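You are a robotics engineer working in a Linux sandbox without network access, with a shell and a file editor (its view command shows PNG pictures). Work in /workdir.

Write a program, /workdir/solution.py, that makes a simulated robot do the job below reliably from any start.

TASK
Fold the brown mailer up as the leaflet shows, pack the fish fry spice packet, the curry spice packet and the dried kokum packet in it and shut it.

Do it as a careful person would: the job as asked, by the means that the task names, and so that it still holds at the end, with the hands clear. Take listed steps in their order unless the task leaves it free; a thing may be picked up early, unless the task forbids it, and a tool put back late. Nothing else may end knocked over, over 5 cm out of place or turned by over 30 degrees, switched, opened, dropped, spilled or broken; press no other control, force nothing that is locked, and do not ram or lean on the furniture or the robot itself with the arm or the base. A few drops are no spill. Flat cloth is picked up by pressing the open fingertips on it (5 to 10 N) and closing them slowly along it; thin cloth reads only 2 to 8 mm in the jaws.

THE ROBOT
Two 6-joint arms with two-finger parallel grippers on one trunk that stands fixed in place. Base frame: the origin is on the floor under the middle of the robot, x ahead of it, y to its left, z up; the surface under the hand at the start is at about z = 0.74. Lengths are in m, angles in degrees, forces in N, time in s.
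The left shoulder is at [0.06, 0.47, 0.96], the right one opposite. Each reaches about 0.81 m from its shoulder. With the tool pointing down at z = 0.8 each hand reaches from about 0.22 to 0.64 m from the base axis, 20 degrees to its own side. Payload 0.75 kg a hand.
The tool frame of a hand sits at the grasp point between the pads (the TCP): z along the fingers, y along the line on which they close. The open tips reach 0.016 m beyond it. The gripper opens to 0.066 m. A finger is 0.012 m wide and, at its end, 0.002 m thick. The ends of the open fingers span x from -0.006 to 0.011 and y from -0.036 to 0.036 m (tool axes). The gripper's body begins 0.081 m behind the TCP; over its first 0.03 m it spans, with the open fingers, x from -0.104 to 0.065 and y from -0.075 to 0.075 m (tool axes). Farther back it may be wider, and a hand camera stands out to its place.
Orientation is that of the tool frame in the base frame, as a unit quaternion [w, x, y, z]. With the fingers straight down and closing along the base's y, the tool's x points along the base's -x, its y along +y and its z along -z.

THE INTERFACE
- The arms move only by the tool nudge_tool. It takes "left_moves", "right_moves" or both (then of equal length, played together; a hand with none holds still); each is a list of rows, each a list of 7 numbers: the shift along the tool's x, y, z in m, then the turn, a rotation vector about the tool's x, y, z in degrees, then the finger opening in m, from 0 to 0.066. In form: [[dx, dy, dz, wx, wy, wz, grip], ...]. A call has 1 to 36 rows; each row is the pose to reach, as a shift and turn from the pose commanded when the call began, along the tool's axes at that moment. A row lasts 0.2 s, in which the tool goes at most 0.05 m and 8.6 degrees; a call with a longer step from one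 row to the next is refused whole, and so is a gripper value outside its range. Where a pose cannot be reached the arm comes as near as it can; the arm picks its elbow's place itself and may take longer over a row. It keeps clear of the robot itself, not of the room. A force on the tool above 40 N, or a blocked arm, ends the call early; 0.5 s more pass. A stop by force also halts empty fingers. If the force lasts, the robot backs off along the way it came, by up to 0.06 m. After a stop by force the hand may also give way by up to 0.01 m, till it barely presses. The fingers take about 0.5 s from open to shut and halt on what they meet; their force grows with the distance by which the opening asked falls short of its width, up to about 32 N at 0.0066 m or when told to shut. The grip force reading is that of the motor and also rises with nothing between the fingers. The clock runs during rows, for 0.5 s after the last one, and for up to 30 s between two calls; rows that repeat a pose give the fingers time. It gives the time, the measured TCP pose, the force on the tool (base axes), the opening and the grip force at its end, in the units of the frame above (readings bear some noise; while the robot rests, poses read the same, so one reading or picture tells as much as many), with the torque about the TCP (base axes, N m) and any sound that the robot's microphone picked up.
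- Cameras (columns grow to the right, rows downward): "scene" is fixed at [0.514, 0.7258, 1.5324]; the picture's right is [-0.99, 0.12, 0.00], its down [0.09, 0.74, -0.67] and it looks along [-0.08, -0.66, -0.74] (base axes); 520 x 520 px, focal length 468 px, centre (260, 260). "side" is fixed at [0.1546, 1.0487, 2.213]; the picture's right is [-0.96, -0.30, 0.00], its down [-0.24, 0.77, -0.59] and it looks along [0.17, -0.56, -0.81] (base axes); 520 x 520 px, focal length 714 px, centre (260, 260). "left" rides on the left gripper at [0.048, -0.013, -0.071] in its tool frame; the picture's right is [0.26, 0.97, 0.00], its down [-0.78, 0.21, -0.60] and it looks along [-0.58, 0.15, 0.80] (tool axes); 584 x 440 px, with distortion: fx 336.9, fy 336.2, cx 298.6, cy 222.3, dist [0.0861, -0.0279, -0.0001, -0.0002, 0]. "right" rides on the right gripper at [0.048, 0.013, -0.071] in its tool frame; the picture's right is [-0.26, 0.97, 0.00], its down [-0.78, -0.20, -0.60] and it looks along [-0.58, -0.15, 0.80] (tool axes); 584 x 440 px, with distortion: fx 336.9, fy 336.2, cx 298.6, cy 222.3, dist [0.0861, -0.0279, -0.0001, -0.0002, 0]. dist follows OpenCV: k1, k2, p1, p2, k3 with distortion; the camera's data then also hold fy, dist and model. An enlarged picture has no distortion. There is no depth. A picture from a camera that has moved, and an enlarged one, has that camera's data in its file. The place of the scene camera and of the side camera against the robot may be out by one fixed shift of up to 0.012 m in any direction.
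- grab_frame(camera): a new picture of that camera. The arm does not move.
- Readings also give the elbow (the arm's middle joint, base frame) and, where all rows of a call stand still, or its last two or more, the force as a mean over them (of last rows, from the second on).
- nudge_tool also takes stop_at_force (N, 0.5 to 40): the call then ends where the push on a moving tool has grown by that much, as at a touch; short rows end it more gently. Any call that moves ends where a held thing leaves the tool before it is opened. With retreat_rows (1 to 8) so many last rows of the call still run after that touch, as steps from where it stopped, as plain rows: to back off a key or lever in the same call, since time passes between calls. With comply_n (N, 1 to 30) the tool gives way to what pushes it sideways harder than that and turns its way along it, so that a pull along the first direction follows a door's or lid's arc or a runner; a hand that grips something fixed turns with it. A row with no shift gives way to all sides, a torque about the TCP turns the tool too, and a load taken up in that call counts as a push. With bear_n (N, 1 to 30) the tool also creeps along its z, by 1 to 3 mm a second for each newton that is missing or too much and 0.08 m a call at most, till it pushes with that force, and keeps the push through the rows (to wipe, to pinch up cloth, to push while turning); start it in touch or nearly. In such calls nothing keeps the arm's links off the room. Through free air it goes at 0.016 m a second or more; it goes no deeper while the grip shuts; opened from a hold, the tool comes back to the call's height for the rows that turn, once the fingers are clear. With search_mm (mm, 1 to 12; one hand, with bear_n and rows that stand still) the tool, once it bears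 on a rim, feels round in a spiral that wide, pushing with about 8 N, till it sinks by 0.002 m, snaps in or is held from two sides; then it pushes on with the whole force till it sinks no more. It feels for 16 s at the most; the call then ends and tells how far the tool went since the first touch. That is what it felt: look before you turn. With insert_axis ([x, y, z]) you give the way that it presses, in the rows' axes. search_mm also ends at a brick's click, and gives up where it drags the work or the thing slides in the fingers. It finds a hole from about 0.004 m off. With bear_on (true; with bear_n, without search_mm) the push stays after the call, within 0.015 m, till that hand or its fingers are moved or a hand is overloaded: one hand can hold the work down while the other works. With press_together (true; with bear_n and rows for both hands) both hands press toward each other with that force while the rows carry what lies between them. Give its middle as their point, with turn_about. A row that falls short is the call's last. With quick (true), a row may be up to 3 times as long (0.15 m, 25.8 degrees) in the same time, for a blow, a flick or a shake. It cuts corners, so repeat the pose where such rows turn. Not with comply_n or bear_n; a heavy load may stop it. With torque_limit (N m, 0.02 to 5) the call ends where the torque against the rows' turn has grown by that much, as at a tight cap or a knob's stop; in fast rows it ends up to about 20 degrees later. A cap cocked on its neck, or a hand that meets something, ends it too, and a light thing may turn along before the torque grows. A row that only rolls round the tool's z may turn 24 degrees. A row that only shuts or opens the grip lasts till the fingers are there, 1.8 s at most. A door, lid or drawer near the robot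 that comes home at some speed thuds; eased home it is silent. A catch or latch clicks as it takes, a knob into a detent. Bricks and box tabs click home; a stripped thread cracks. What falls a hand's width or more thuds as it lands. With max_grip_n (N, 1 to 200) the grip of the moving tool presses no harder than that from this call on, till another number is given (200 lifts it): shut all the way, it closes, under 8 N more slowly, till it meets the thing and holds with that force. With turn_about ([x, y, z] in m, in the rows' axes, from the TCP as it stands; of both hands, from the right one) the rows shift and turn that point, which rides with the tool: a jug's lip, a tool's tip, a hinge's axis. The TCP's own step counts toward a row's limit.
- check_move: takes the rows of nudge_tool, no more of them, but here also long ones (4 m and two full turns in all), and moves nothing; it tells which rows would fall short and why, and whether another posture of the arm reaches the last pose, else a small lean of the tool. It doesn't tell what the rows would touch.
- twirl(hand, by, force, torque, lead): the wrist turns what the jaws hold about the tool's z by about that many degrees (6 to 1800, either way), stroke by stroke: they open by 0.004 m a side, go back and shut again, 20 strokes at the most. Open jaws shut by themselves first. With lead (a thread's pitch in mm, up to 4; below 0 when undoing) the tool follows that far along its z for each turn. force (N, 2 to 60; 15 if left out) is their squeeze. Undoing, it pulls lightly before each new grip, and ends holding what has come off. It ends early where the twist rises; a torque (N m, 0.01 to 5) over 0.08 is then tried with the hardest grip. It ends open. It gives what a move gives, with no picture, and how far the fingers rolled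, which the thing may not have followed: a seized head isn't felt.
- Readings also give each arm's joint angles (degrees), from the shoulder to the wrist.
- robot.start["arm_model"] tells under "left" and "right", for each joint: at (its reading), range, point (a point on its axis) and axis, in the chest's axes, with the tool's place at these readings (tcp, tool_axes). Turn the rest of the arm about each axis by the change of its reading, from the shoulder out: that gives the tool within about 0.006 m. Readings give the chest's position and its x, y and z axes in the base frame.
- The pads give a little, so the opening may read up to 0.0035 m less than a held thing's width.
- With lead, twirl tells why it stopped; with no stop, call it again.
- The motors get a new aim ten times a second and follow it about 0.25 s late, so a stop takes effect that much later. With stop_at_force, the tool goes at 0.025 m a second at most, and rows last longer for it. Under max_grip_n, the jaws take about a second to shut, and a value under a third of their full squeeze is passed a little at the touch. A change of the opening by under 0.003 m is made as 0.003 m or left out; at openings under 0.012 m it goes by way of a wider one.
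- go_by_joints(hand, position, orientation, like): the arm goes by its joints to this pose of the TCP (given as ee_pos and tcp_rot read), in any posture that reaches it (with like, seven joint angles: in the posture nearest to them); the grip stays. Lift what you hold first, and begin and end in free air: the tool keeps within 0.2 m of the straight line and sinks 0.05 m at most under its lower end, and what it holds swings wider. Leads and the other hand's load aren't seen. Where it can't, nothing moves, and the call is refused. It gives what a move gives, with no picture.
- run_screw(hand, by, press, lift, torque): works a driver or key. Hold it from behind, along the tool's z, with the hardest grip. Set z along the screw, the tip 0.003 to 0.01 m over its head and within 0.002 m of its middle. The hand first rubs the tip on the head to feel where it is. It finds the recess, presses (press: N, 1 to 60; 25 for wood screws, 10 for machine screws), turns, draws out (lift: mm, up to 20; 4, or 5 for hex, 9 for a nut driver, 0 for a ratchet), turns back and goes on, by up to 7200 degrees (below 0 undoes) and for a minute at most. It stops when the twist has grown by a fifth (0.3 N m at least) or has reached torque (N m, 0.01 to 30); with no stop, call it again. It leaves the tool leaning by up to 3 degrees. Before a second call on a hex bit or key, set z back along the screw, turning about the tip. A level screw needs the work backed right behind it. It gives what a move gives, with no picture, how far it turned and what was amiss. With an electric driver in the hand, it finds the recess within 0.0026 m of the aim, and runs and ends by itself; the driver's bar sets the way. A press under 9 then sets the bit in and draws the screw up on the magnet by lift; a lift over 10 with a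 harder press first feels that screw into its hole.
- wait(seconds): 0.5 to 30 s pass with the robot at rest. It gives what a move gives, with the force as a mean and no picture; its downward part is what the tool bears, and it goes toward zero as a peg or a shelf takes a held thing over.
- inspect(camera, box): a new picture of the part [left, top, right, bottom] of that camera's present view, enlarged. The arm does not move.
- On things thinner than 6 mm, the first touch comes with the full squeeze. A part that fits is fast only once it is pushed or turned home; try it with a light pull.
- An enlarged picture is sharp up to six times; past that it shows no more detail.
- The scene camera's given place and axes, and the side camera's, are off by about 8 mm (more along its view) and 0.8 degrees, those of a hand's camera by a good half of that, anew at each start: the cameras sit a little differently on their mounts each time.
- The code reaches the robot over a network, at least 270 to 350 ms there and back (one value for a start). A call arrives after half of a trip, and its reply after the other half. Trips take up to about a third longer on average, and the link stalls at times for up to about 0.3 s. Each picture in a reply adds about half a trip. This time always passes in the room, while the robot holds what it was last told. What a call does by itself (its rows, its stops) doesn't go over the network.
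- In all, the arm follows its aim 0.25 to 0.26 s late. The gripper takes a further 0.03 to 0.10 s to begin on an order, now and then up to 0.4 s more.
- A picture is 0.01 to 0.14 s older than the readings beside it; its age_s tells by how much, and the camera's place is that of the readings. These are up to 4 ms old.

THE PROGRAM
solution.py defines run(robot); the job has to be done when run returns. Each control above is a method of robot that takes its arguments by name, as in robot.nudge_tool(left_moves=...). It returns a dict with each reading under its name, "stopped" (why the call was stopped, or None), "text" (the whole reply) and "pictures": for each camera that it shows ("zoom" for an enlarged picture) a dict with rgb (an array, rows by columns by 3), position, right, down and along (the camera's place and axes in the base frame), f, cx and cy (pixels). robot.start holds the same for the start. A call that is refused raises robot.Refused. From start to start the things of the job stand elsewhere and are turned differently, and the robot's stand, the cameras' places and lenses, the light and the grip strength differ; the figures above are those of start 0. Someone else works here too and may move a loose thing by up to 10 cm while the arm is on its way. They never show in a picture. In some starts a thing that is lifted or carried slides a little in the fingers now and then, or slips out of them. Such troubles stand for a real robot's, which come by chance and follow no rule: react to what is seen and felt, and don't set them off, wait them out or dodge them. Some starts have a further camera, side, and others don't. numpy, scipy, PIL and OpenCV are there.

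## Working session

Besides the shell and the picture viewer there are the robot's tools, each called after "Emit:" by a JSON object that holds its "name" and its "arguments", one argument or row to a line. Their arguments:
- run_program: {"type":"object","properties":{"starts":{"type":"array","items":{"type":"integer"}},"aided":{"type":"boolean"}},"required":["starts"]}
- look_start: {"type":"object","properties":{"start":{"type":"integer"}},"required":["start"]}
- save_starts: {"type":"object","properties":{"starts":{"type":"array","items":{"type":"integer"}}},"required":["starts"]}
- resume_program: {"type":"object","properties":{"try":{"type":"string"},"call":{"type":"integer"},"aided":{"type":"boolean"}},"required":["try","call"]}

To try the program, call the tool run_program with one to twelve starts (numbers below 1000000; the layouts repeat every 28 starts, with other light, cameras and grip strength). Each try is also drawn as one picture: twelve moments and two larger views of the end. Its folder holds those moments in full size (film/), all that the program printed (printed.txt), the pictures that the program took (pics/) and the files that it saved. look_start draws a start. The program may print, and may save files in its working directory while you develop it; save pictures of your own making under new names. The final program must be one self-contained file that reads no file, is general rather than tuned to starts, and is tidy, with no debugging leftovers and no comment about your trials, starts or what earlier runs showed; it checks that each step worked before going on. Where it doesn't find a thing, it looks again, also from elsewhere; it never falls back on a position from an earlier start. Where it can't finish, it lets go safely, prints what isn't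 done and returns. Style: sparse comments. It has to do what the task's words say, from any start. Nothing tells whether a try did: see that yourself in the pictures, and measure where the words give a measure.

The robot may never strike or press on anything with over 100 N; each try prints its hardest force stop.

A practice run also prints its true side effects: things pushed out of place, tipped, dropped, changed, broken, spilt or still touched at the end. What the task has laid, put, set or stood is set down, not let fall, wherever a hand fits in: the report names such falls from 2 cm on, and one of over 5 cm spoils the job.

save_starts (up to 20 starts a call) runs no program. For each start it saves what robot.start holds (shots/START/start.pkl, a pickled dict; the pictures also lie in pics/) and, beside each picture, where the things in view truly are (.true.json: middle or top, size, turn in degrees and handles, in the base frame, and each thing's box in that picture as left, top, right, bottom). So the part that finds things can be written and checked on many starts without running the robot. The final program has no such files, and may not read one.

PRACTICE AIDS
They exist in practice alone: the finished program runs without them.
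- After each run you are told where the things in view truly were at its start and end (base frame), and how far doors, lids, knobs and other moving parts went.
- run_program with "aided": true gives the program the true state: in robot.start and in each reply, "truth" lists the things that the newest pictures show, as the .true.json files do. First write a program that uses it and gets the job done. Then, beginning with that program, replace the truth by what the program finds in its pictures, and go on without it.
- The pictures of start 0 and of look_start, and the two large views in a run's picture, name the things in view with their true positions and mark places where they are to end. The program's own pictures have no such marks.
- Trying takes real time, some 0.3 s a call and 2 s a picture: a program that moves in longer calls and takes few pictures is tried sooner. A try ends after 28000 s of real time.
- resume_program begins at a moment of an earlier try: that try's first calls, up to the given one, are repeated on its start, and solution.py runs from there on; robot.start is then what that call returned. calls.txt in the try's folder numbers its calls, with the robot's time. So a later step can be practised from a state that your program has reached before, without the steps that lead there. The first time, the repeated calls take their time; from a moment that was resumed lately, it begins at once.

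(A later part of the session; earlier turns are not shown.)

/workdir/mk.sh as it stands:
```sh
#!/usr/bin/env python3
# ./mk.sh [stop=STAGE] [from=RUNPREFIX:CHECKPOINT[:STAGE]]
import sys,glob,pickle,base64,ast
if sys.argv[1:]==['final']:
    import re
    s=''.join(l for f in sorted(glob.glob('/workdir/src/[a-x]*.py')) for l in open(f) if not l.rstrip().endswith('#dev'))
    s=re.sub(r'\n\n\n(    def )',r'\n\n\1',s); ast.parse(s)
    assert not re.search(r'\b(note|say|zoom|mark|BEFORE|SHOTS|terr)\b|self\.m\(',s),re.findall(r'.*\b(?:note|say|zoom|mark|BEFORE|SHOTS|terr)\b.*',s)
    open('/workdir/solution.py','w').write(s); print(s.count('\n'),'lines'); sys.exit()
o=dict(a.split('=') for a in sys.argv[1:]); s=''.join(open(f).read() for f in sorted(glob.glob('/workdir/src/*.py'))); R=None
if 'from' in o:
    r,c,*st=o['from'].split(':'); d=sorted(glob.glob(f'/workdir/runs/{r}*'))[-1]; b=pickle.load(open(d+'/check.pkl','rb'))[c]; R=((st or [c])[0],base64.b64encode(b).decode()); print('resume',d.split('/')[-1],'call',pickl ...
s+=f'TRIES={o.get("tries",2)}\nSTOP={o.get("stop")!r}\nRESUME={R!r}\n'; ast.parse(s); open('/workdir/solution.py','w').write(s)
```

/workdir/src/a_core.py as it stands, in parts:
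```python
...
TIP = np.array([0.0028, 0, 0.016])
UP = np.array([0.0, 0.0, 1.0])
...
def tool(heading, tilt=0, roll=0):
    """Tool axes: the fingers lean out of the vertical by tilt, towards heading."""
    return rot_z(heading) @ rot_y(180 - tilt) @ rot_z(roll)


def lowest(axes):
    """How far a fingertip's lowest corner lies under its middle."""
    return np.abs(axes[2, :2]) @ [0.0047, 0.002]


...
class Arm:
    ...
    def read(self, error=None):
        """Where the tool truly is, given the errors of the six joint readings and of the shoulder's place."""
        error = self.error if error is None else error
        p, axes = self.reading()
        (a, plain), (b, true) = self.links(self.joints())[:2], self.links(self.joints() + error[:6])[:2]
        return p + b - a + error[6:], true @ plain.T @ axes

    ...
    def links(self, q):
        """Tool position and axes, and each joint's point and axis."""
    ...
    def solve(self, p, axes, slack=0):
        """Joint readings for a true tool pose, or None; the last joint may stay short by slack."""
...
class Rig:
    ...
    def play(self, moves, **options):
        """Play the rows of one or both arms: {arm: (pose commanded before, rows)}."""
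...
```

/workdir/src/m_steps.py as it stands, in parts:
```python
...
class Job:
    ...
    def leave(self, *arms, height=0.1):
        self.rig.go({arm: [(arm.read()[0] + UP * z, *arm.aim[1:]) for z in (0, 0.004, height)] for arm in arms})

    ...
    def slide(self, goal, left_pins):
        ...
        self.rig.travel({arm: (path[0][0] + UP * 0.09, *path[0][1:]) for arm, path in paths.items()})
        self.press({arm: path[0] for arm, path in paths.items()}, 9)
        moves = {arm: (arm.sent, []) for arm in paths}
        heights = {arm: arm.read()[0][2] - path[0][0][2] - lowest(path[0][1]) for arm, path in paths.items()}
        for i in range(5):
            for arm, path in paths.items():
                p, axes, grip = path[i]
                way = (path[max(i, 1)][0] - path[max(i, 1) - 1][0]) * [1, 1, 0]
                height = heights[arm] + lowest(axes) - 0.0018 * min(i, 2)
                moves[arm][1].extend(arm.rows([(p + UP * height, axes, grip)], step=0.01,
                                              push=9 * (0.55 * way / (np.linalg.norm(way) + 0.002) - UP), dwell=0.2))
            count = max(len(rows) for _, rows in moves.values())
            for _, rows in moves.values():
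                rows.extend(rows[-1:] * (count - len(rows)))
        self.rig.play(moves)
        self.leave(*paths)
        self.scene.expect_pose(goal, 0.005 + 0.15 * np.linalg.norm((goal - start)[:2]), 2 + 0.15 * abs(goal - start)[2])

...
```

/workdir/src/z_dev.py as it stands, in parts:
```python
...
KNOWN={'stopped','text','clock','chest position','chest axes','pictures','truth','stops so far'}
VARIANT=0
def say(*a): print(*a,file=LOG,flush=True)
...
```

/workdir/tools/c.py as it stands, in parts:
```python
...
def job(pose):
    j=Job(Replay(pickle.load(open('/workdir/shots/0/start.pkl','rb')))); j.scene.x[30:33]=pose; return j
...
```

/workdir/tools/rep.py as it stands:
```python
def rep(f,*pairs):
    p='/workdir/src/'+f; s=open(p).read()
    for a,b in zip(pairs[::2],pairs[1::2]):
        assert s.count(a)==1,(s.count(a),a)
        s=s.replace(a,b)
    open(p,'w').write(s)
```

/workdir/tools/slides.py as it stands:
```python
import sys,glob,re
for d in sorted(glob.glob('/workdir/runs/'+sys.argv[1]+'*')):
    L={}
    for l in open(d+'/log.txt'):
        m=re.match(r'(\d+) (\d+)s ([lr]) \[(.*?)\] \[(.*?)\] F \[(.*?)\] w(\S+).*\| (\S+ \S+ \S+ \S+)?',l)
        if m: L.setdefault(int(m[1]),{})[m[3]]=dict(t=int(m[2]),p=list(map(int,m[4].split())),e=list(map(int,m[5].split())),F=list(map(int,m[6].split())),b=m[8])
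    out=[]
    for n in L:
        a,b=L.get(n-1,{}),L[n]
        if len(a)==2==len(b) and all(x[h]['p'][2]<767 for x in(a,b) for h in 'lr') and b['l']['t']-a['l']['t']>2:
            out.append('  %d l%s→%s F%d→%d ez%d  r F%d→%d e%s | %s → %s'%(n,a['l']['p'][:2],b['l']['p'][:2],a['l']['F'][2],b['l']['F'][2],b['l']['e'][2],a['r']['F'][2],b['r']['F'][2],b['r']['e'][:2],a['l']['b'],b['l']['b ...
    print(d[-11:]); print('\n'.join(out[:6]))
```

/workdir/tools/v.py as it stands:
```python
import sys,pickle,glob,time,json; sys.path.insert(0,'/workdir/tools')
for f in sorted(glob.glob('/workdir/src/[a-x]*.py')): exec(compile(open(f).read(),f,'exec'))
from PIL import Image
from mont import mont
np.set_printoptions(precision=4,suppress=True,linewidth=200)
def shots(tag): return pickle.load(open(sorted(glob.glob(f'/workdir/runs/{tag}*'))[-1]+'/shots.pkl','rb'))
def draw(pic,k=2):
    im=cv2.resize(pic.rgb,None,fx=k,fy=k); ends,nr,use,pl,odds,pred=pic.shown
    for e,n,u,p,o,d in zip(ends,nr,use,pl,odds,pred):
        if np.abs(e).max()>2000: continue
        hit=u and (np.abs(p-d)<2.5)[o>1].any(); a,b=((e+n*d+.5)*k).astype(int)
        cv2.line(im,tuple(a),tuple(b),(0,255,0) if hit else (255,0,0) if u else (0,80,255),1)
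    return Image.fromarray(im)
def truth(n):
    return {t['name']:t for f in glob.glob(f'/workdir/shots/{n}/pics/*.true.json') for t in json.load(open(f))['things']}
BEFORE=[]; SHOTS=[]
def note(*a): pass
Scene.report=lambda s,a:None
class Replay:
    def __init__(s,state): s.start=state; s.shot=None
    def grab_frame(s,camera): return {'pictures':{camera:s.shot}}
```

```bash
cd /workdir && python3 tools/slides.py 079 | cut -c1-220
```

```text
/079_start0
  16 l[518, 376]→[512, 362] F13→6 ez4  r F16→7 e[-8, 0] | 381 212 0 14/0 → 345 233 0 2/0
  52 l[370, 447]→[466, 450] F14→14 ez4  r F17→14 e[5, -2] | 339 230 0 0/0 → 401 241 0 -8/0
  111 l[444, 456]→[396, 459] F16→9 ez4  r F14→6 e[-2, 0] | 408 233 0 -10/0 → 392 234 0 -6/0
079_start13
  16 l[506, 229]→[465, 373] F15→7 ez4  r F16→11 e[0, 1] | 310 157 0 -16/0 → 303 238 0 3/0
  67 l[310, 278]→[350, 274] F20→3 ez4  r F14→3 e[-25, -3] | 313 235 -1 4/0 → 342 234 -1 4/0
  82 l[358, 454]→[467, 446] F21→18 ez4  r F15→14 e[0, 1] | 342 234 0 4/0 → 401 237 0 -5/0
079_start17
  16 l[444, 364]→[476, 362] F14→17 ez4  r F16→5 e[-9, 2] | 309 199 0 15/0 → 305 222 0 6/0
  26 l[466, 362]→[472, 363] F15→14 ez4  r F15→16 e[15, -9] | 305 222 0 5/0 → 305 232 0 2/0
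  70 l[297, 274]→[350, 274] F24→2 ez4  r F15→3 e[-32, -10] | 302 228 -1 1/0 → 336 230 -1 1/0
  87 l[363, 448]→[467, 448] F22→15 ez4  r F14→14 e[1, 0] | 335 230 0 1/0 → 399 240 0 -5/0
  154 l[464, 449]→[395, 462] F22→10 ez4  r F17→15 e[1, 1] | 421 226 0 -12/0 → 401 236 0 -6/0
  176 l[451, 453]→[396, 460] F19→9 ez4  r F15→16 e[-4, 4] | 410 234 0 -12/0 → 397 238 0 -6/0
079_start18
  16 l[571, 427]→[504, 346] F12→9 ez4  r F15→7 e[-9, 0] | 451 259 0 20/0 → 352 239 0 1/0
  52 l[377, 444]→[465, 447] F14→15 ez3  r F14→13 e[4, -2] | 344 233 0 0/0 → 396 244 0 -6/0
079_start21
  16 l[400, 254]→[480, 372] F18→15 ez4  r F10→17 e[4, 0] | 273 84 0 18/0 → 302 245 0 0/0
  52 l[301, 284]→[349, 279] F18→4 ez4  r F15→4 e[-47, 3] | 299 243 -1 -1/0 → 334 244 -1 0/0
  67 l[365, 458]→[467, 446] F25→16 ez4  r F13→13 e[1, 1] | 334 244 0 0/0 → 404 242 0 -6/0
079_start22
  16 l[483, 345]→[482, 368] F15→6 ez4  r F19→16 e[7, -1] | 320 203 0 8/0 → 306 241 0 2/0
  62 l[314, 282]→[351, 280] F24→0 ez4  r F15→3 e[-36, -1] | 305 241 -1 0/0 → 329 241 0 1/0
  77 l[365, 455]→[466, 447] F20→12 ez3  r F15→13 e[0, 1] | 329 241 0 0/0 → 392 244 0 -5/0
  136 l[446, 452]→[397, 464] F16→10 ez4  r F17→15 e[2, -1] | 404 232 0 -10/0 → 388 241 0 -5/0
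079_start23
  16 l[599, 365]→[502, 359] F15→8 ez4  r F13→6 e[2, -5] | 397 313 0 -21/0 → 333 246 0 -1/0
  52 l[364, 455]→[468, 447] F16→18 ez4  r F17→12 e[1, 2] | 330 242 0 0/0 → 399 241 0 -7/0
  112 l[442, 460]→[398, 459] F15→11 ez4  r F14→6 e[-2, -1] | 408 237 0 -9/0 → 388 237 0 -5/0
079_start24
  18 l[427, 405]→[524, 353] F20→14 ez4  r F7→6 e[-9, 2] | 358 204 0 36/0 → 343 233 0 2/0
  54 l[368, 444]→[464, 450] F11→12 ez3  r F13→15 e[8, -3] | 339 230 0 1/0 → 398 245 0 -8/0
079_start26
  16 l[509, 269]→[477, 369] F14→9 ez4  r F14→12 e[0, 2] | 324 173 0 -8/0 → 308 243 0 2/0
  67 l[357, 455]→[468, 448] F24→17 ez4  r F16→13 e[3, 2] | 334 238 0 2/0 → 401 241 0 -5/0
079_start27
  45 l[294, 268]→[337, 272] F14→1 ez4  r F14→4 e[-60, -10] | 286 230 -1 -3/0 → 322 235 -1 0/0
  62 l[300, 272]→[355, 275] F14→4 ez4  r F12→4 e[-38, -7] | 322 234 -1 0/0 → 359 243 -1 -2/0
  77 l[369, 461]→[427, 459] F18→17 ez4  r F17→13 e[3, 1] | 358 242 0 -2/0 → 396 244 0 -4/0
/079_start5
  16 l[488, 387]→[520, 358] F19→15 ez4  r F10→6 e[-9, 2] | 387 196 0 25/0 → 349 227 0 3/0
  52 l[366, 441]→[465, 448] F19→17 ez3  r F15→11 e[7, -1] | 343 222 0 1/0 → 397 238 0 -7/0
/079_start7
  16 l[438, 319]→[502, 368] F17→12 ez4  r F13→14 e[1, 0] | 330 129 0 26/0 → 312 230 0 1/0
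  52 l[314, 270]→[418, 276] F22→19 ez3  r F16→15 e[5, -1] | 306 226 -1 0/0 → 390 238 -1 -5/0
```

```bash
cd /workdir && cat tools/c.py | head -40; grep -n "bear_n" -r old tools src | head -5; ls old
```

```text
# clearances of designed poses, in the mailer's frame
exec(open('/workdir/tools/v.py').read())
import model as Mo, b as Bb
from scipy.spatial import cKDTree
def job(pose):
    j=Job(Replay(pickle.load(open('/workdir/shots/0/start.pkl','rb')))); j.scene.x[30:33]=pose; return j
def local(j,pose): R=rot_z(-j.scene.pose[2]); return R@(pose[0]-j.place([0,0,0])),R@pose[1],pose[2]
def cl(j,arm,pose,A,skip=.012,lim=12,other=None):
    p,R,w=local(j,pose); d=Mo.clear(p,R,w,A,arm.name,skip); q=arm.solve(*pose[:2]); X=pose[0]+Mo.cloud(w,arm.name)[0]@pose[1].T
    d['plat']=np.maximum(X[:,0]-.175,X[:,2]-.83).min()
    if other: o=j.left if arm is j.right else j.right; d['hand']=cKDTree(other[0]+Mo.cloud(other[2],o.name)[0]@other[1].T).query(X)[0].min()-.005
    return ' '.join('%s=%.0f'%(n,v*1e3) for n,v in d.items() if v*1e3<lim)+' | '+('NO IK' if q is None else ' '.join('%.0f'%x for x in q[2:]))
base0.py
base1.py
e1.py
e2.py
e3.py
kin0.py
mot.py
src_066
src_067
src_069
src_073
src_079
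x_exp_042.py
```

```bash
cd /workdir && cat > /tmp/w.py <<'E'
exec(open('/workdir/tools/c.py').read())
j=job([.33,.24,0]); a=j.left
for r in (.24,.28,.3,.35,.4,.45,.5,.6):
    out=[]
    for tilt in (-40,-30,-20,-12,0,14,30):
        tip=np.array([.06+r,.47,.743]); ax=tool(0,tilt); q=a.solve(tip-ax@TIP,ax)
        if q is None: out.append('%4d: --            '%tilt); continue
        p,_,pts,sp=a.links(q); L=np.cross(sp,tip-pts); C=L.T@np.diag(np.radians(1/a.STIFFNESS))@L
        out.append('%4d: g%.2f k%.1f q%3d'%(tilt,C[2,0]/C[2,2],1e-3/C[2,2],q[4]))
    print(r,*out)
E
python3 /tmp/w.py
```

```text
0.24  -40: g-0.41 k1.9 q 70  -30: g-0.31 k2.5 q 59  -20: g0.06 k3.3 q 47  -12: g0.61 k4.0 q 37    0: g1.62 k4.3 q 22   14: --               30: --            
0.28  -40: g-0.24 k1.7 q 76  -30: g-0.12 k2.1 q 64  -20: g0.22 k2.6 q 52  -12: g0.66 k3.0 q 42    0: g1.38 k3.1 q 26   14: --               30: --            
0.3  -40: g-0.18 k1.6 q 79  -30: g-0.05 k1.9 q 67  -20: g0.27 k2.3 q 55  -12: g0.66 k2.6 q 45    0: g1.28 k2.7 q 28   14: --               30: --            
0.35  -40: g-0.05 k1.3 q 87  -30: g0.08 k1.6 q 75  -20: g0.34 k1.8 q 62  -12: g0.63 k2.0 q 51    0: g1.08 k2.0 q 34   14: g1.37 k1.7 q 13   30: --            
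0.4  -40: g0.02 k1.1 q 97  -30: g0.14 k1.3 q 83  -20: g0.36 k1.4 q 69  -12: g0.58 k1.5 q 58    0: g0.93 k1.5 q 40   14: g1.16 k1.4 q 19   30: --            
0.45  -40: --              -30: g0.17 k1.0 q 94  -20: g0.35 k1.1 q 78  -12: g0.53 k1.2 q 66    0: g0.80 k1.2 q 47   14: g1.00 k1.1 q 25   30: --            
0.5  -40: --              -30: --              -20: g0.31 k0.9 q 90  -12: g0.46 k1.0 q 75    0: g0.69 k1.0 q 55   14: g0.87 k0.9 q 32   30: --            
0.6  -40: --              -30: --              -20: --              -12: --                0: --               14: g0.65 k0.6 q 50   30: g0.71 k0.6 q 21
```

```bash
cd /workdir && cp -r src old/src_080 && python3 - <<'E'
exec(open('/workdir/tools/rep.py').read())
rep('m_steps.py',"""        self.rig.play(moves)
        self.leave(*paths)
""","""        if CHUNK:  #dev
            for k in range(0, count, 2): self.rig.play({a: (([s] + r)[k], r[k:k + 2]) for a, (s, r) in moves.items()})  #dev
            raise Exception('chunk')  #dev
        self.rig.play(moves)
        self.leave(*paths)
""")
rep('z_dev.py',"VARIANT=0","VARIANT=0; CHUNK=1")
E
./mk.sh tries=0 from=080_start13:back_wall1:back_wall
```

```text
resume 080_start13 call 63
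```

Emit:
{"name": "resume_program", "arguments": {
  "try": "080_start13",
  "call": 63,
  "aided": true
}}

```text
start 13: the program ran to its end; ended at 122 s after 8 calls; force stops 2, the hardest at 40 N; side effects: spice mailer right inner is still touched; picture: runs/081_start13/film.png
truly, at the start (base frame, m): brown mailer middle [0.31, 0.157, 0.741], turned -105.0 degrees; fish fry spice packet middle [0.359, -0.209, 0.752], turned -75.0 degrees; brown mailer inside top [0.314, 0.156, 0.743], turned -105.0 degrees; curry spice packet middle [0.452, -0.19, 0.752], turned -82.0 degrees; dried kokum packet middle [0.545, -0.17, 0.752], turned -76.0 degrees; brown mailer back wall middle [0.395, 0.133, 0.741], turned to -0.0 degrees (shut 90.0, open 0.0); brown mailer lid middle [0.478, 0.11, 0.741], turned to -0.0 degrees (shut 90.0, open 0.0); brown mailer left back ear middle [0.426, 0.252, 0.741], turned to 0.0 degrees (shut 90.0, open 0.0); brown mailer right back ear middle [0.36, 0.015, 0.741], turned to 0.0 degrees (shut 90.0, open 0.0); narrow parcel tray middle [0.452, -0.19, 0.745], turned -78.0 degrees; brown mailer left lid wing middle [0.509, 0.225, 0.741], turned to 0.0 degrees (shut 90.0, open 0.0); brown mailer right lid wing middle [0.445, -0.004, 0.741], turned to 0.0 degrees (shut 90.0, open 0.0); brown mailer left outer wall middle [0.347, 0.292, 0.741], turned to -0.0 degrees (shut 90.0, open 0.0); brown mailer right outer wall middle [0.272, 0.022, 0.741], turned to -0.0 degrees (shut 90.0, open 0.0); brown mailer front wall middle [0.225, 0.18, 0.741], turned to -0.0 degrees (shut 90.0, open 0.0); brown mailer tuck flap middle [0.558, 0.088, 0.741], turned to -0.0 degrees (shut 90.0, open 0.0)
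truly, at the end (base frame, m): brown mailer middle [0.347, 0.237, 0.742], turned -86.0 degrees; fish fry spice packet middle [0.359, -0.209, 0.752], turned -75.0 degrees; brown mailer inside top [0.351, 0.238, 0.743], turned -86.0 degrees; curry spice packet middle [0.452, -0.19, 0.752], turned -82.0 degrees; dried kokum packet middle [0.545, -0.17, 0.752], turned -76.0 degrees; brown mailer right inner wall middle [0.363, 0.019, 0.741], turned to 0.2 degrees (shut 90.0, open 0.0); brown mailer right wall top middle [0.36, 0.058, 0.741], turned to -0.2 degrees (shut 90.0, open 0.0); brown mailer left inner wall middle [0.331, 0.455, 0.742], turned to 0.2 degrees (shut 90.0, open 0.0); brown mailer left wall top middle [0.334, 0.417, 0.742], turned to -0.2 degrees (shut 90.0, open 0.0); brown mailer left back ear middle [0.416, 0.365, 0.764], turned to 0.1 degrees (shut 90.0, open 0.0); brown mailer right outer wall middle [0.357, 0.098, 0.742], turned to 0.0 degrees (shut 90.0, open 0.0); brown mailer left outer wall middle [0.337, 0.377, 0.742], turned to 0.0 degrees (shut 90.0, open 0.0); brown mailer right back ear middle [0.434, 0.121, 0.764], turned to 0.1 degrees (shut 90.0, open 0.0); brown mailer left lid wing middle [0.479, 0.365, 0.825], turned to 18.9 degrees (shut 90.0, open 0.0); brown mailer right front ear middle [0.27, 0.109, 0.742], turned to 0.0 degrees (shut 90.0, open 0.0); brown mailer left front ear middle [0.252, 0.353, 0.742], turned to 0.0 degrees (shut 90.0, open 0.0)
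truly, parts that move: brown mailer back wall turns from 90 (shut) to 0 (open) degrees: -0 at the start, -0 to 91.2 on the way, 39.7 at the end; brown mailer lid turns from 90 (shut) to 0 (open) degrees: -0 at the start, -0.1 to 0.4 on the way, 0.1 at the end; brown mailer left back ear turns from 90 (shut) to 0 (open) degrees: 0 at the start, 0 to 0.1 on the way, 0.1 at the end; brown mailer right back ear turns from 90 (shut) to 0 (open) degrees: 0 at the start, -0.2 to 0.1 on the way, 0.1 at the end; brown mailer left lid wing turns from 90 (shut) to 0 (open) degrees: 0 at the start, -0.1 to 51.2 on the way, 18.9 at the end; brown mailer right lid wing turns from 90 (shut) to 0 (open) degrees: 0 at the start, 0 to 0.2 on the way, 0.2 at the end; brown mailer left outer wall turns from 90 (shut) to 0 (open) degrees: -0 at the start, -0 to -0 on the way, 0 at the end; brown mailer right outer wall turns from 90 (shut) to 0 (open) degrees: -0 at the start, -0 to 0.1 on the way, 0 at the end
TROUBLE a move was cut short
FAILED Trouble('a move was cut short')
```

```bash
cd /workdir && tail -22 runs/081_start13/log.txt | cut -c1-150
```

```text
## 63 110s >> back_wall
64 113s l [362 454 850] [ 3 -1  1] F [-3  1  0] w0.0  | 332 236 0 3/0 lwing=19
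64 113s r [340  22 851] [-1  1  2] F [-2 -4  2] w0.0  | 332 236 0 3/0 lwing=19
65 114s l [359 454 768] [ 0 -1  1] F [1 1 2] w0.0  | 332 236 0 3/0 lwing=19
65 114s r [341  21 770] [0 0 1] F [0 0 2] w0.0  | 332 236 0 3/0 lwing=19
66 116s l [359 454 760] [-1 -1  1] F [-1  0 18] w0.0  | 332 236 0 3/0 lwing=19
66 116s r [340  19 761] [-2 -2  0] F [-1 -4 15] w0.0  | 332 236 0 3/0 lwing=19
67 117s l [367 453 761] [-102    9    5] F [-1  0 -1] w0.0  | 338 232 -1 4/0 lwing=19
67 117s r [354  11 762] [-21  -7   4] F [-2 -1  6] w0.0  | 338 232 -1 4/0 lwing=19
68 118s l [382 453 759] [-87   9   2] F [-6  1  6] w0.0  | 343 235 0 4/0 lwing=19
68 118s r [360  14 762] [-16  -4   4] F [-7 -6 15] w0.0  | 343 235 0 4/0 lwing=19
69 120s l [389 453 758] [-80   9   1] F [-7  1  7] w0.0  | 344 235 -1 4/0 lwing=19
69 120s r [360  14 762] [-15  -4   4] F [-6 -5 14] w0.0  | 344 235 -1 4/0 lwing=19
70 121s l [396 452 758] [-73   8   1] F [ 4 -2  6] w0.7 stopped in row 2 (left hand): the force on the tool passed its limit at 40 N (the readings are
70 121s r [364  16 762] [-12  -1   4] F [-1 -2  4] w0.0 stopped in row 2 (left hand): the force on the tool passed its limit at 40 N (the readings are
## TROUBLE a move was cut short [('back_wall', 1049), ('set_back', 1031), ('bring', 937), ('slide', 923), ('play', 289)]
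## FAILED Trouble('a move was cut short') [('back_wall', 1049), ('set_back', 1031), ('bring', 937), ('slide', 923), ('play', 289)]
```

```bash
cd /workdir && grep "stopped in" runs/081_start13/log.txt | head -1; ls runs/081_start13 runs/081_start13/film; tail -5 runs/081_start13/calls.txt | cut -c1-400; python3 - <<'E'
import pickle,numpy as np
C=pickle.load(open('/workdir/runs/081_start13/log.pkl','rb'))
for c in C[63:71]:
    print(c['call'][0],c.get('left_joint angles'),c.get('left_ee_pos'),c.get('left_contact_force'),c.get('left_wrist_torque'))
    if 'left_moves' in c['call'][1] and len(c['call'][1]['left_moves'])<4: print(np.round(c['call'][1]['left_moves'],4))
E
```

```text
70 121s l [396 452 758] [-73   8   1] F [ 4 -2  6] w0.7 stopped in row 2 (left hand): the force on the tool passed its limit at 40 N (the readings are from after the stop); the commanded pose is now the measured one stopped in row 2 (left hand): the force on the tool passed its limit at 40 N (the readings are from after the stop); the commanded pose is now the measured one | 347 237 0 4/0 lwing=19
runs/081_start13:
before.pkl
calls.txt
check.pkl
film
film.png
log.pkl
log.txt
notes.txt
pics
printed.txt
shots.pkl
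solution.py

runs/081_start13/film:
00_0s.png
01_14s.png
02_24s.png
03_29s.png
04_42s.png
05_53s.png
06_65s.png
07_81s.png
08_92s.png
09_99s.png
10_110s.png
11_122s.png
67 117.1 s nudge_tool
68 118.3 s nudge_tool
69 119.5 s nudge_tool
70 121.0 s nudge_tool
71 121.4 s inspect
nudge_tool [4.1, 11.6, 0.0, 119.8, -1.2, 59.6, -0.7] [0.3655, 0.4515, 0.8475] [-2.6, 0.6, 0.3] [-0.06, -0.04, 0.01]
nudge_tool [4.3, 23.8, 0.0, 122.4, -1.4, 45.4, -0.3] [0.3621, 0.4508, 0.7655] [0.7, 0.7, 1.9] [-0.04, 0.08, 0.03]
[[ 6.000e-04 -9.000e-04  3.040e-02  1.015e-01  8.724e-01  1.419e-01
   0.000e+00]
 [-4.000e-03 -1.600e-03  5.700e-02  1.921e-01  8.859e-01  2.560e-01
   0.000e+00]
 [-8.700e-03 -2.400e-03  8.360e-02  2.878e-01  8.998e-01  3.580e-01
   0.000e+00]]
nudge_tool [4.3, 24.9, 0.0, 122.6, -1.4, 43.9, -0.3] [0.3615, 0.4508, 0.7581] [-0.9, -0.5, 18.0] [0.02, 0.12, -0.01]
[[ 1.000e-04 -1.000e-04  3.900e-03  2.360e-02  1.347e-01  4.400e-03
   0.000e+00]
 [ 2.000e-04 -3.000e-04  7.800e-03  4.670e-02  2.666e-01  8.800e-03
   0.000e+00]
 [ 3.000e-04 -4.000e-04  1.160e-02  6.920e-02  3.959e-01  1.310e-02
   0.000e+00]]
nudge_tool [4.3, 24.9, 0.0, 122.0, -1.2, 43.0, -0.5] [0.3696, 0.4498, 0.7593] [-1.1, -0.1, -0.8] [0.01, 0.1, -0.05]
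[[-1.570e-02  5.000e-04 -1.440e-02 -1.012e-01 -3.592e+00 -1.040e-02
   0.000e+00]
 [-1.570e-02  5.000e-04 -1.440e-02 -1.012e-01 -3.592e+00 -1.040e-02
   0.000e+00]]
nudge_tool [4.1, 27.3, 0.0, 117.9, -1.3, 45.4, -0.6] [0.3843, 0.4496, 0.7568] [-5.5, 1.4, 5.9] [0.01, 0.0, -0.02]
[[-4.7000e-03 -0.0000e+00  6.3000e-03  4.6000e-03  1.5901e+00  6.7000e-02
   0.0000e+00]
 [-1.3800e-02  2.0000e-04  5.6000e-03 -2.9700e-02  1.6017e+00  1.1980e-01
   0.0000e+00]]
nudge_tool [4.1, 28.5, 0.0, 115.8, -1.3, 46.7, -0.6] [0.3918, 0.4495, 0.7556] [-6.7, 1.3, 6.8] [0.05, -0.01, -0.02]
[[-0.0092  0.0002 -0.0009 -0.0355  0.0118  0.0543  0.    ]
 [-0.0092  0.0002 -0.0009 -0.0355  0.0118  0.0543  0.    ]]
nudge_tool [4.2, 30.2, 0.0, 112.6, -1.3, 50.1, -0.6] [0.3987, 0.4486, 0.7557] [3.9, -1.7, 5.5] [-0.02, 0.09, 0.02]
[[-0.0091 -0.     -0.0009 -0.0299  0.0116  0.0584  0.    ]
 [-0.0183 -0.     -0.0018 -0.0603  0.0235  0.1207  0.    ]]
inspect None None None None
```

View /workdir/runs/081_start13/film.png

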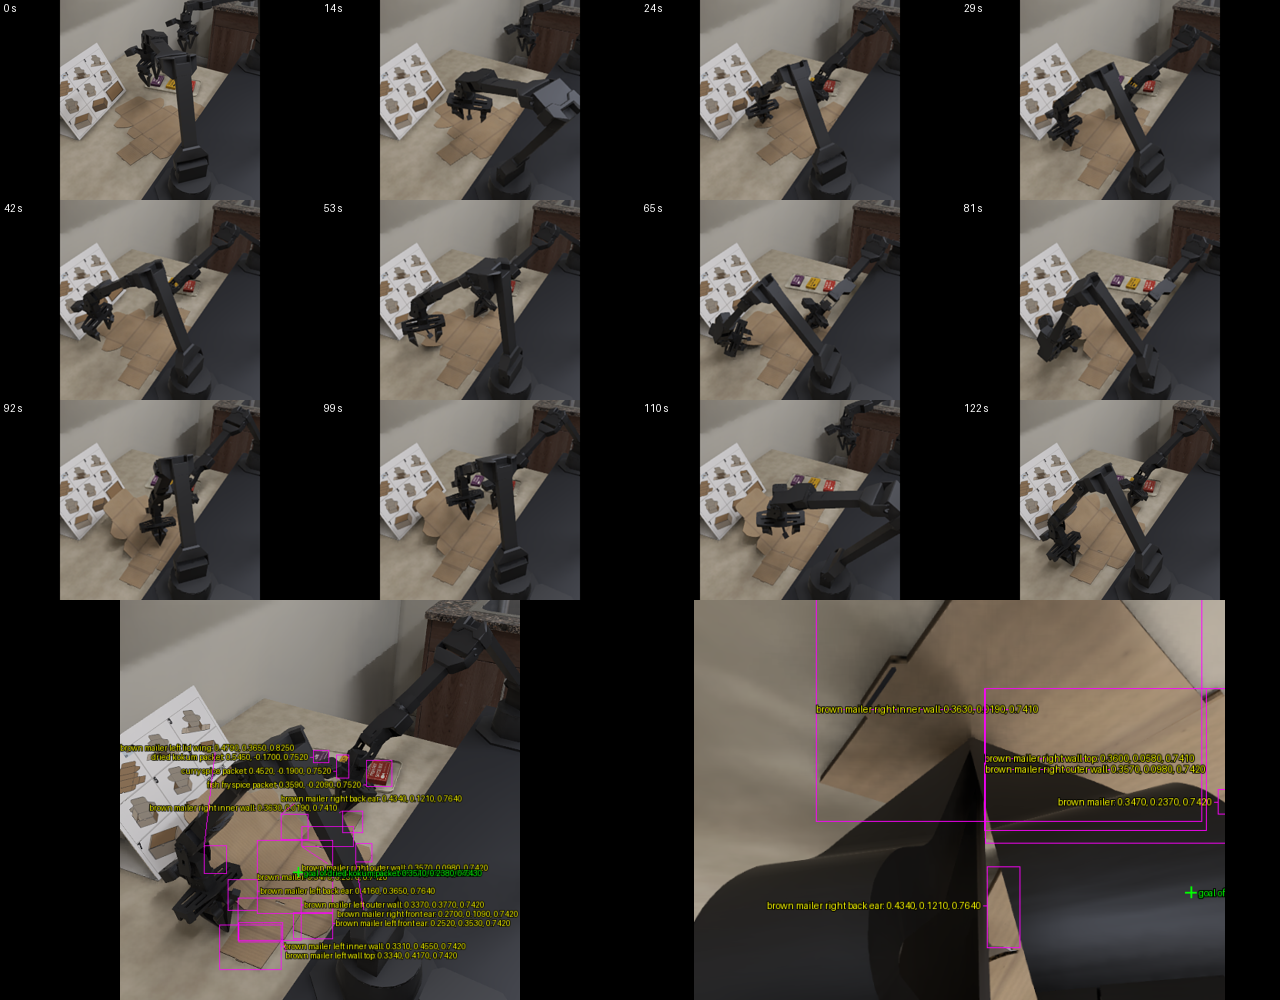

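```bash
cd /workdir && python3 - <<'E'
import pickle,numpy as np
C=pickle.load(open('/workdir/runs/080_start13/log.pkl','rb'))
for c in C[60:64]: print(c['call'][0],list(c.keys()))
E
for s in 13 17 21 26 2; do grep ">>" runs/080_start$s/notes.txt | head -5 | tr '\n' ';'; echo; done; sed -n 1,40p runs/080_start17/notes.txt | cut -c1-160
```

```text
go_by_joints ['stopped', 'clock', 'left_ee_pos', 'left_tcp_rot', 'left_contact_force', 'left_wrist_torque', 'left_width', 'left_grasp_force', 'left_joint angles', 'left_elbow', 'right_ee_pos', 'right_tcp_rot', 'right_contact_force', 'right_wrist_torque', 'right_width', 'right_grasp_force', 'right_joint angles', 'right_elbow', 'chest position', 'chest axes', 'stops so far', 'truth', 'call']
nudge_tool ['stopped', 'clock', 'left_ee_pos', 'left_tcp_rot', 'left_contact_force', 'left_wrist_torque', 'left_width', 'left_grasp_force', 'left_joint angles', 'left_elbow', 'right_ee_pos', 'right_tcp_rot', 'right_contact_force', 'right_wrist_torque', 'right_width', 'right_grasp_force', 'right_joint angles', 'right_elbow', "left joints allow a turn about the tool's z of", 'chest position', 'chest axes', 'stops so far', 'truth', 'call']
grab_frame ['stopped', 'taken', 'truth', 'call']
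nudge_tool ['stopped', 'clock', 'left_ee_pos', 'left_tcp_rot', 'left_contact_force', 'left_wrist_torque', 'left_width', 'left_grasp_force', 'left_joint angles', 'left_elbow', 'right_ee_pos', 'right_tcp_rot', 'right_contact_force', 'right_wrist_torque', 'right_width', 'right_grasp_force', 'right_joint angles', 'right_elbow', "left joints allow a turn about the tool's z of", "right joints allow a turn about the tool's z of", 'chest position', 'chest axes', 'stops so far', 'truth', 'call']
0 0s >> find;12 19s >> back_wall;53 95s >> trouble1;63 110s >> back_wall1;68 120s >> trouble2;
0 0s >> find;12 18s >> back_wall;71 122s >> trouble1;83 141s >> back_wall1;105 193s >> front_wall1;
0 0s >> find;12 18s >> back_wall;53 94s >> trouble1;63 109s >> back_wall1;85 160s >> front_wall1;
0 0s >> find;12 19s >> back_wall;54 97s >> trouble1;64 112s >> back_wall1;86 162s >> front_wall1;
0 0s >> find;12 19s >> back_wall;54 96s >> trouble1;64 112s >> back_wall1;69 123s >> trouble2;
0 0s >> find
fingers 41
3 look l 17/m148 0 3 -0.1
5 look l 133 3 1 0.3
7 look l 111 3 1 0.3
fingers 43
10 look r 150/m139 -1 2 -0.1
12 look r 178 -2 2 -0.1
12 18s >> back_wall
16 REACH right row 16 (row 16: the arm would meet the robot's body; short by 0.006 m and 1.0 degrees)
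18 REACH right row 1 (row 1: the arm would meet the robot's body; short by 0.014 m and 1.0 degrees)
21 look l 143/m132 -0 3 0.2
jump right True [13.  1. -7.]
29 look l 154/m141 -1 2 -0.3
34 look l 135 -2 2 -0.5
hold off [-0. -2.  4.]
39 pried -9.7/1.3 2.1/2.3 37.7/48.6 | 302 235 0 1/0 lwing=11
42 look l 50/43/47 -2 -0 -0.6 lwing=7(11)
47 pried -9.0/1.6 2.8/2.9 40.0/49.1 | 304 236 2 0/1 lwing=65
50 look l 38/42/43/m24/m27/m27 -3 1 -0.5 lwing=29(30)
55 look l 46 -2 2 -0.9 lwing=28(30)
hold off [ 1. -3.  4.]
58 pinched 2.0 | 303 233 -1 0/0 lwing=44
60 farthest w 2.1 | 301 234 -1 1/0 back=92 lwing=10
66 look l 122/134/136/m89/m119/m120 -3 3 -0.4 back=43(43) lwing=-4(21)?
TROUBLE a move was cut short [('back_wall', 1046), ('set_back', 1028), ('bring', 934), ('slide', 922), ('play', 289)]
71 122s >> trouble1
jump left True [-3. -2.  8.]
jump right True [-5.  1.  6.]
81 look l 18/-7/-5/-9/-11/m-37/m-46/m-48/m-49/m-56 -36 0 1.6 back=43(40)? lwing=-4(21)?
83 look l 40/2/24/9/8/m166/m173/m174/m170/m156 -1 2 -0.1 back=41 tuck=-3 lwing=-4(21)? rwing=4
83 141s >> back_wall1
90 look l 124 -3 1 0.3 back=38 lwing=-4? rwing=3(1)
94 look l 134 -2 1 0.3 back=38(38) lwing=-3? rwing=3(1)
hold off [-1. -4.  4.]
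97 pinched 2.0 | 396 236 -1 -4/0 back=38 lwing=22
99 farthest w 2.9 | 390 239 -1 0/0 back=150 lbe=-40 lid=-61 lwing=-18 rbe=-38 rwing=-23
105 look l 70/146/146/m9/m133/m133 -3 0 0.1 back=79(79) lid=-29(-29) tuck=-4 lbe=-22 lwing=6(-4)? rbe=-19(-19) rwing=-11(-10)
105 193s >> front_wall1
110 look l 145 -2 1 -0.1 back=81(79) lid=-33(-29) tuck=-4? lbe=-22? lwing=10? rbe=-20(-19) rwing=-10(-10)
```

```bash
cd /workdir && python3 - <<'E'
exec(open('/workdir/tools/rep.py').read())
rep('m_steps.py',"""        if CHUNK:  #dev
            for k in range(0, count, 2): self.rig.play({a: (([s] + r)[k], r[k:k + 2]) for a, (s, r) in moves.items()})  #dev
            raise Exception('chunk')  #dev
        self.rig.play(moves)
        self.leave(*paths)
""","""        self.rig.play(moves, bear_n=7)
        self.leave(*paths)
        self.left.unsure = self.right.unsure = True
""")
rep('m_steps.py',"height = heights[arm] + lowest(axes) - 0.0018 * min(i, 2)","height = heights[arm] + lowest(axes)")
rep('m_steps.py',"""[(p + UP * height, axes, grip)], step=0.01,
                                              push=9 * (0.55 * way""","""[(p + UP * height, axes, grip)], step=0.007,
                                              push=9 * (0.4 * way""")
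rep('z_dev.py',"VARIANT=0; CHUNK=1","VARIANT=0")
E
./mk.sh tries=0 stop=front_wall
```

```text
(no output)
```

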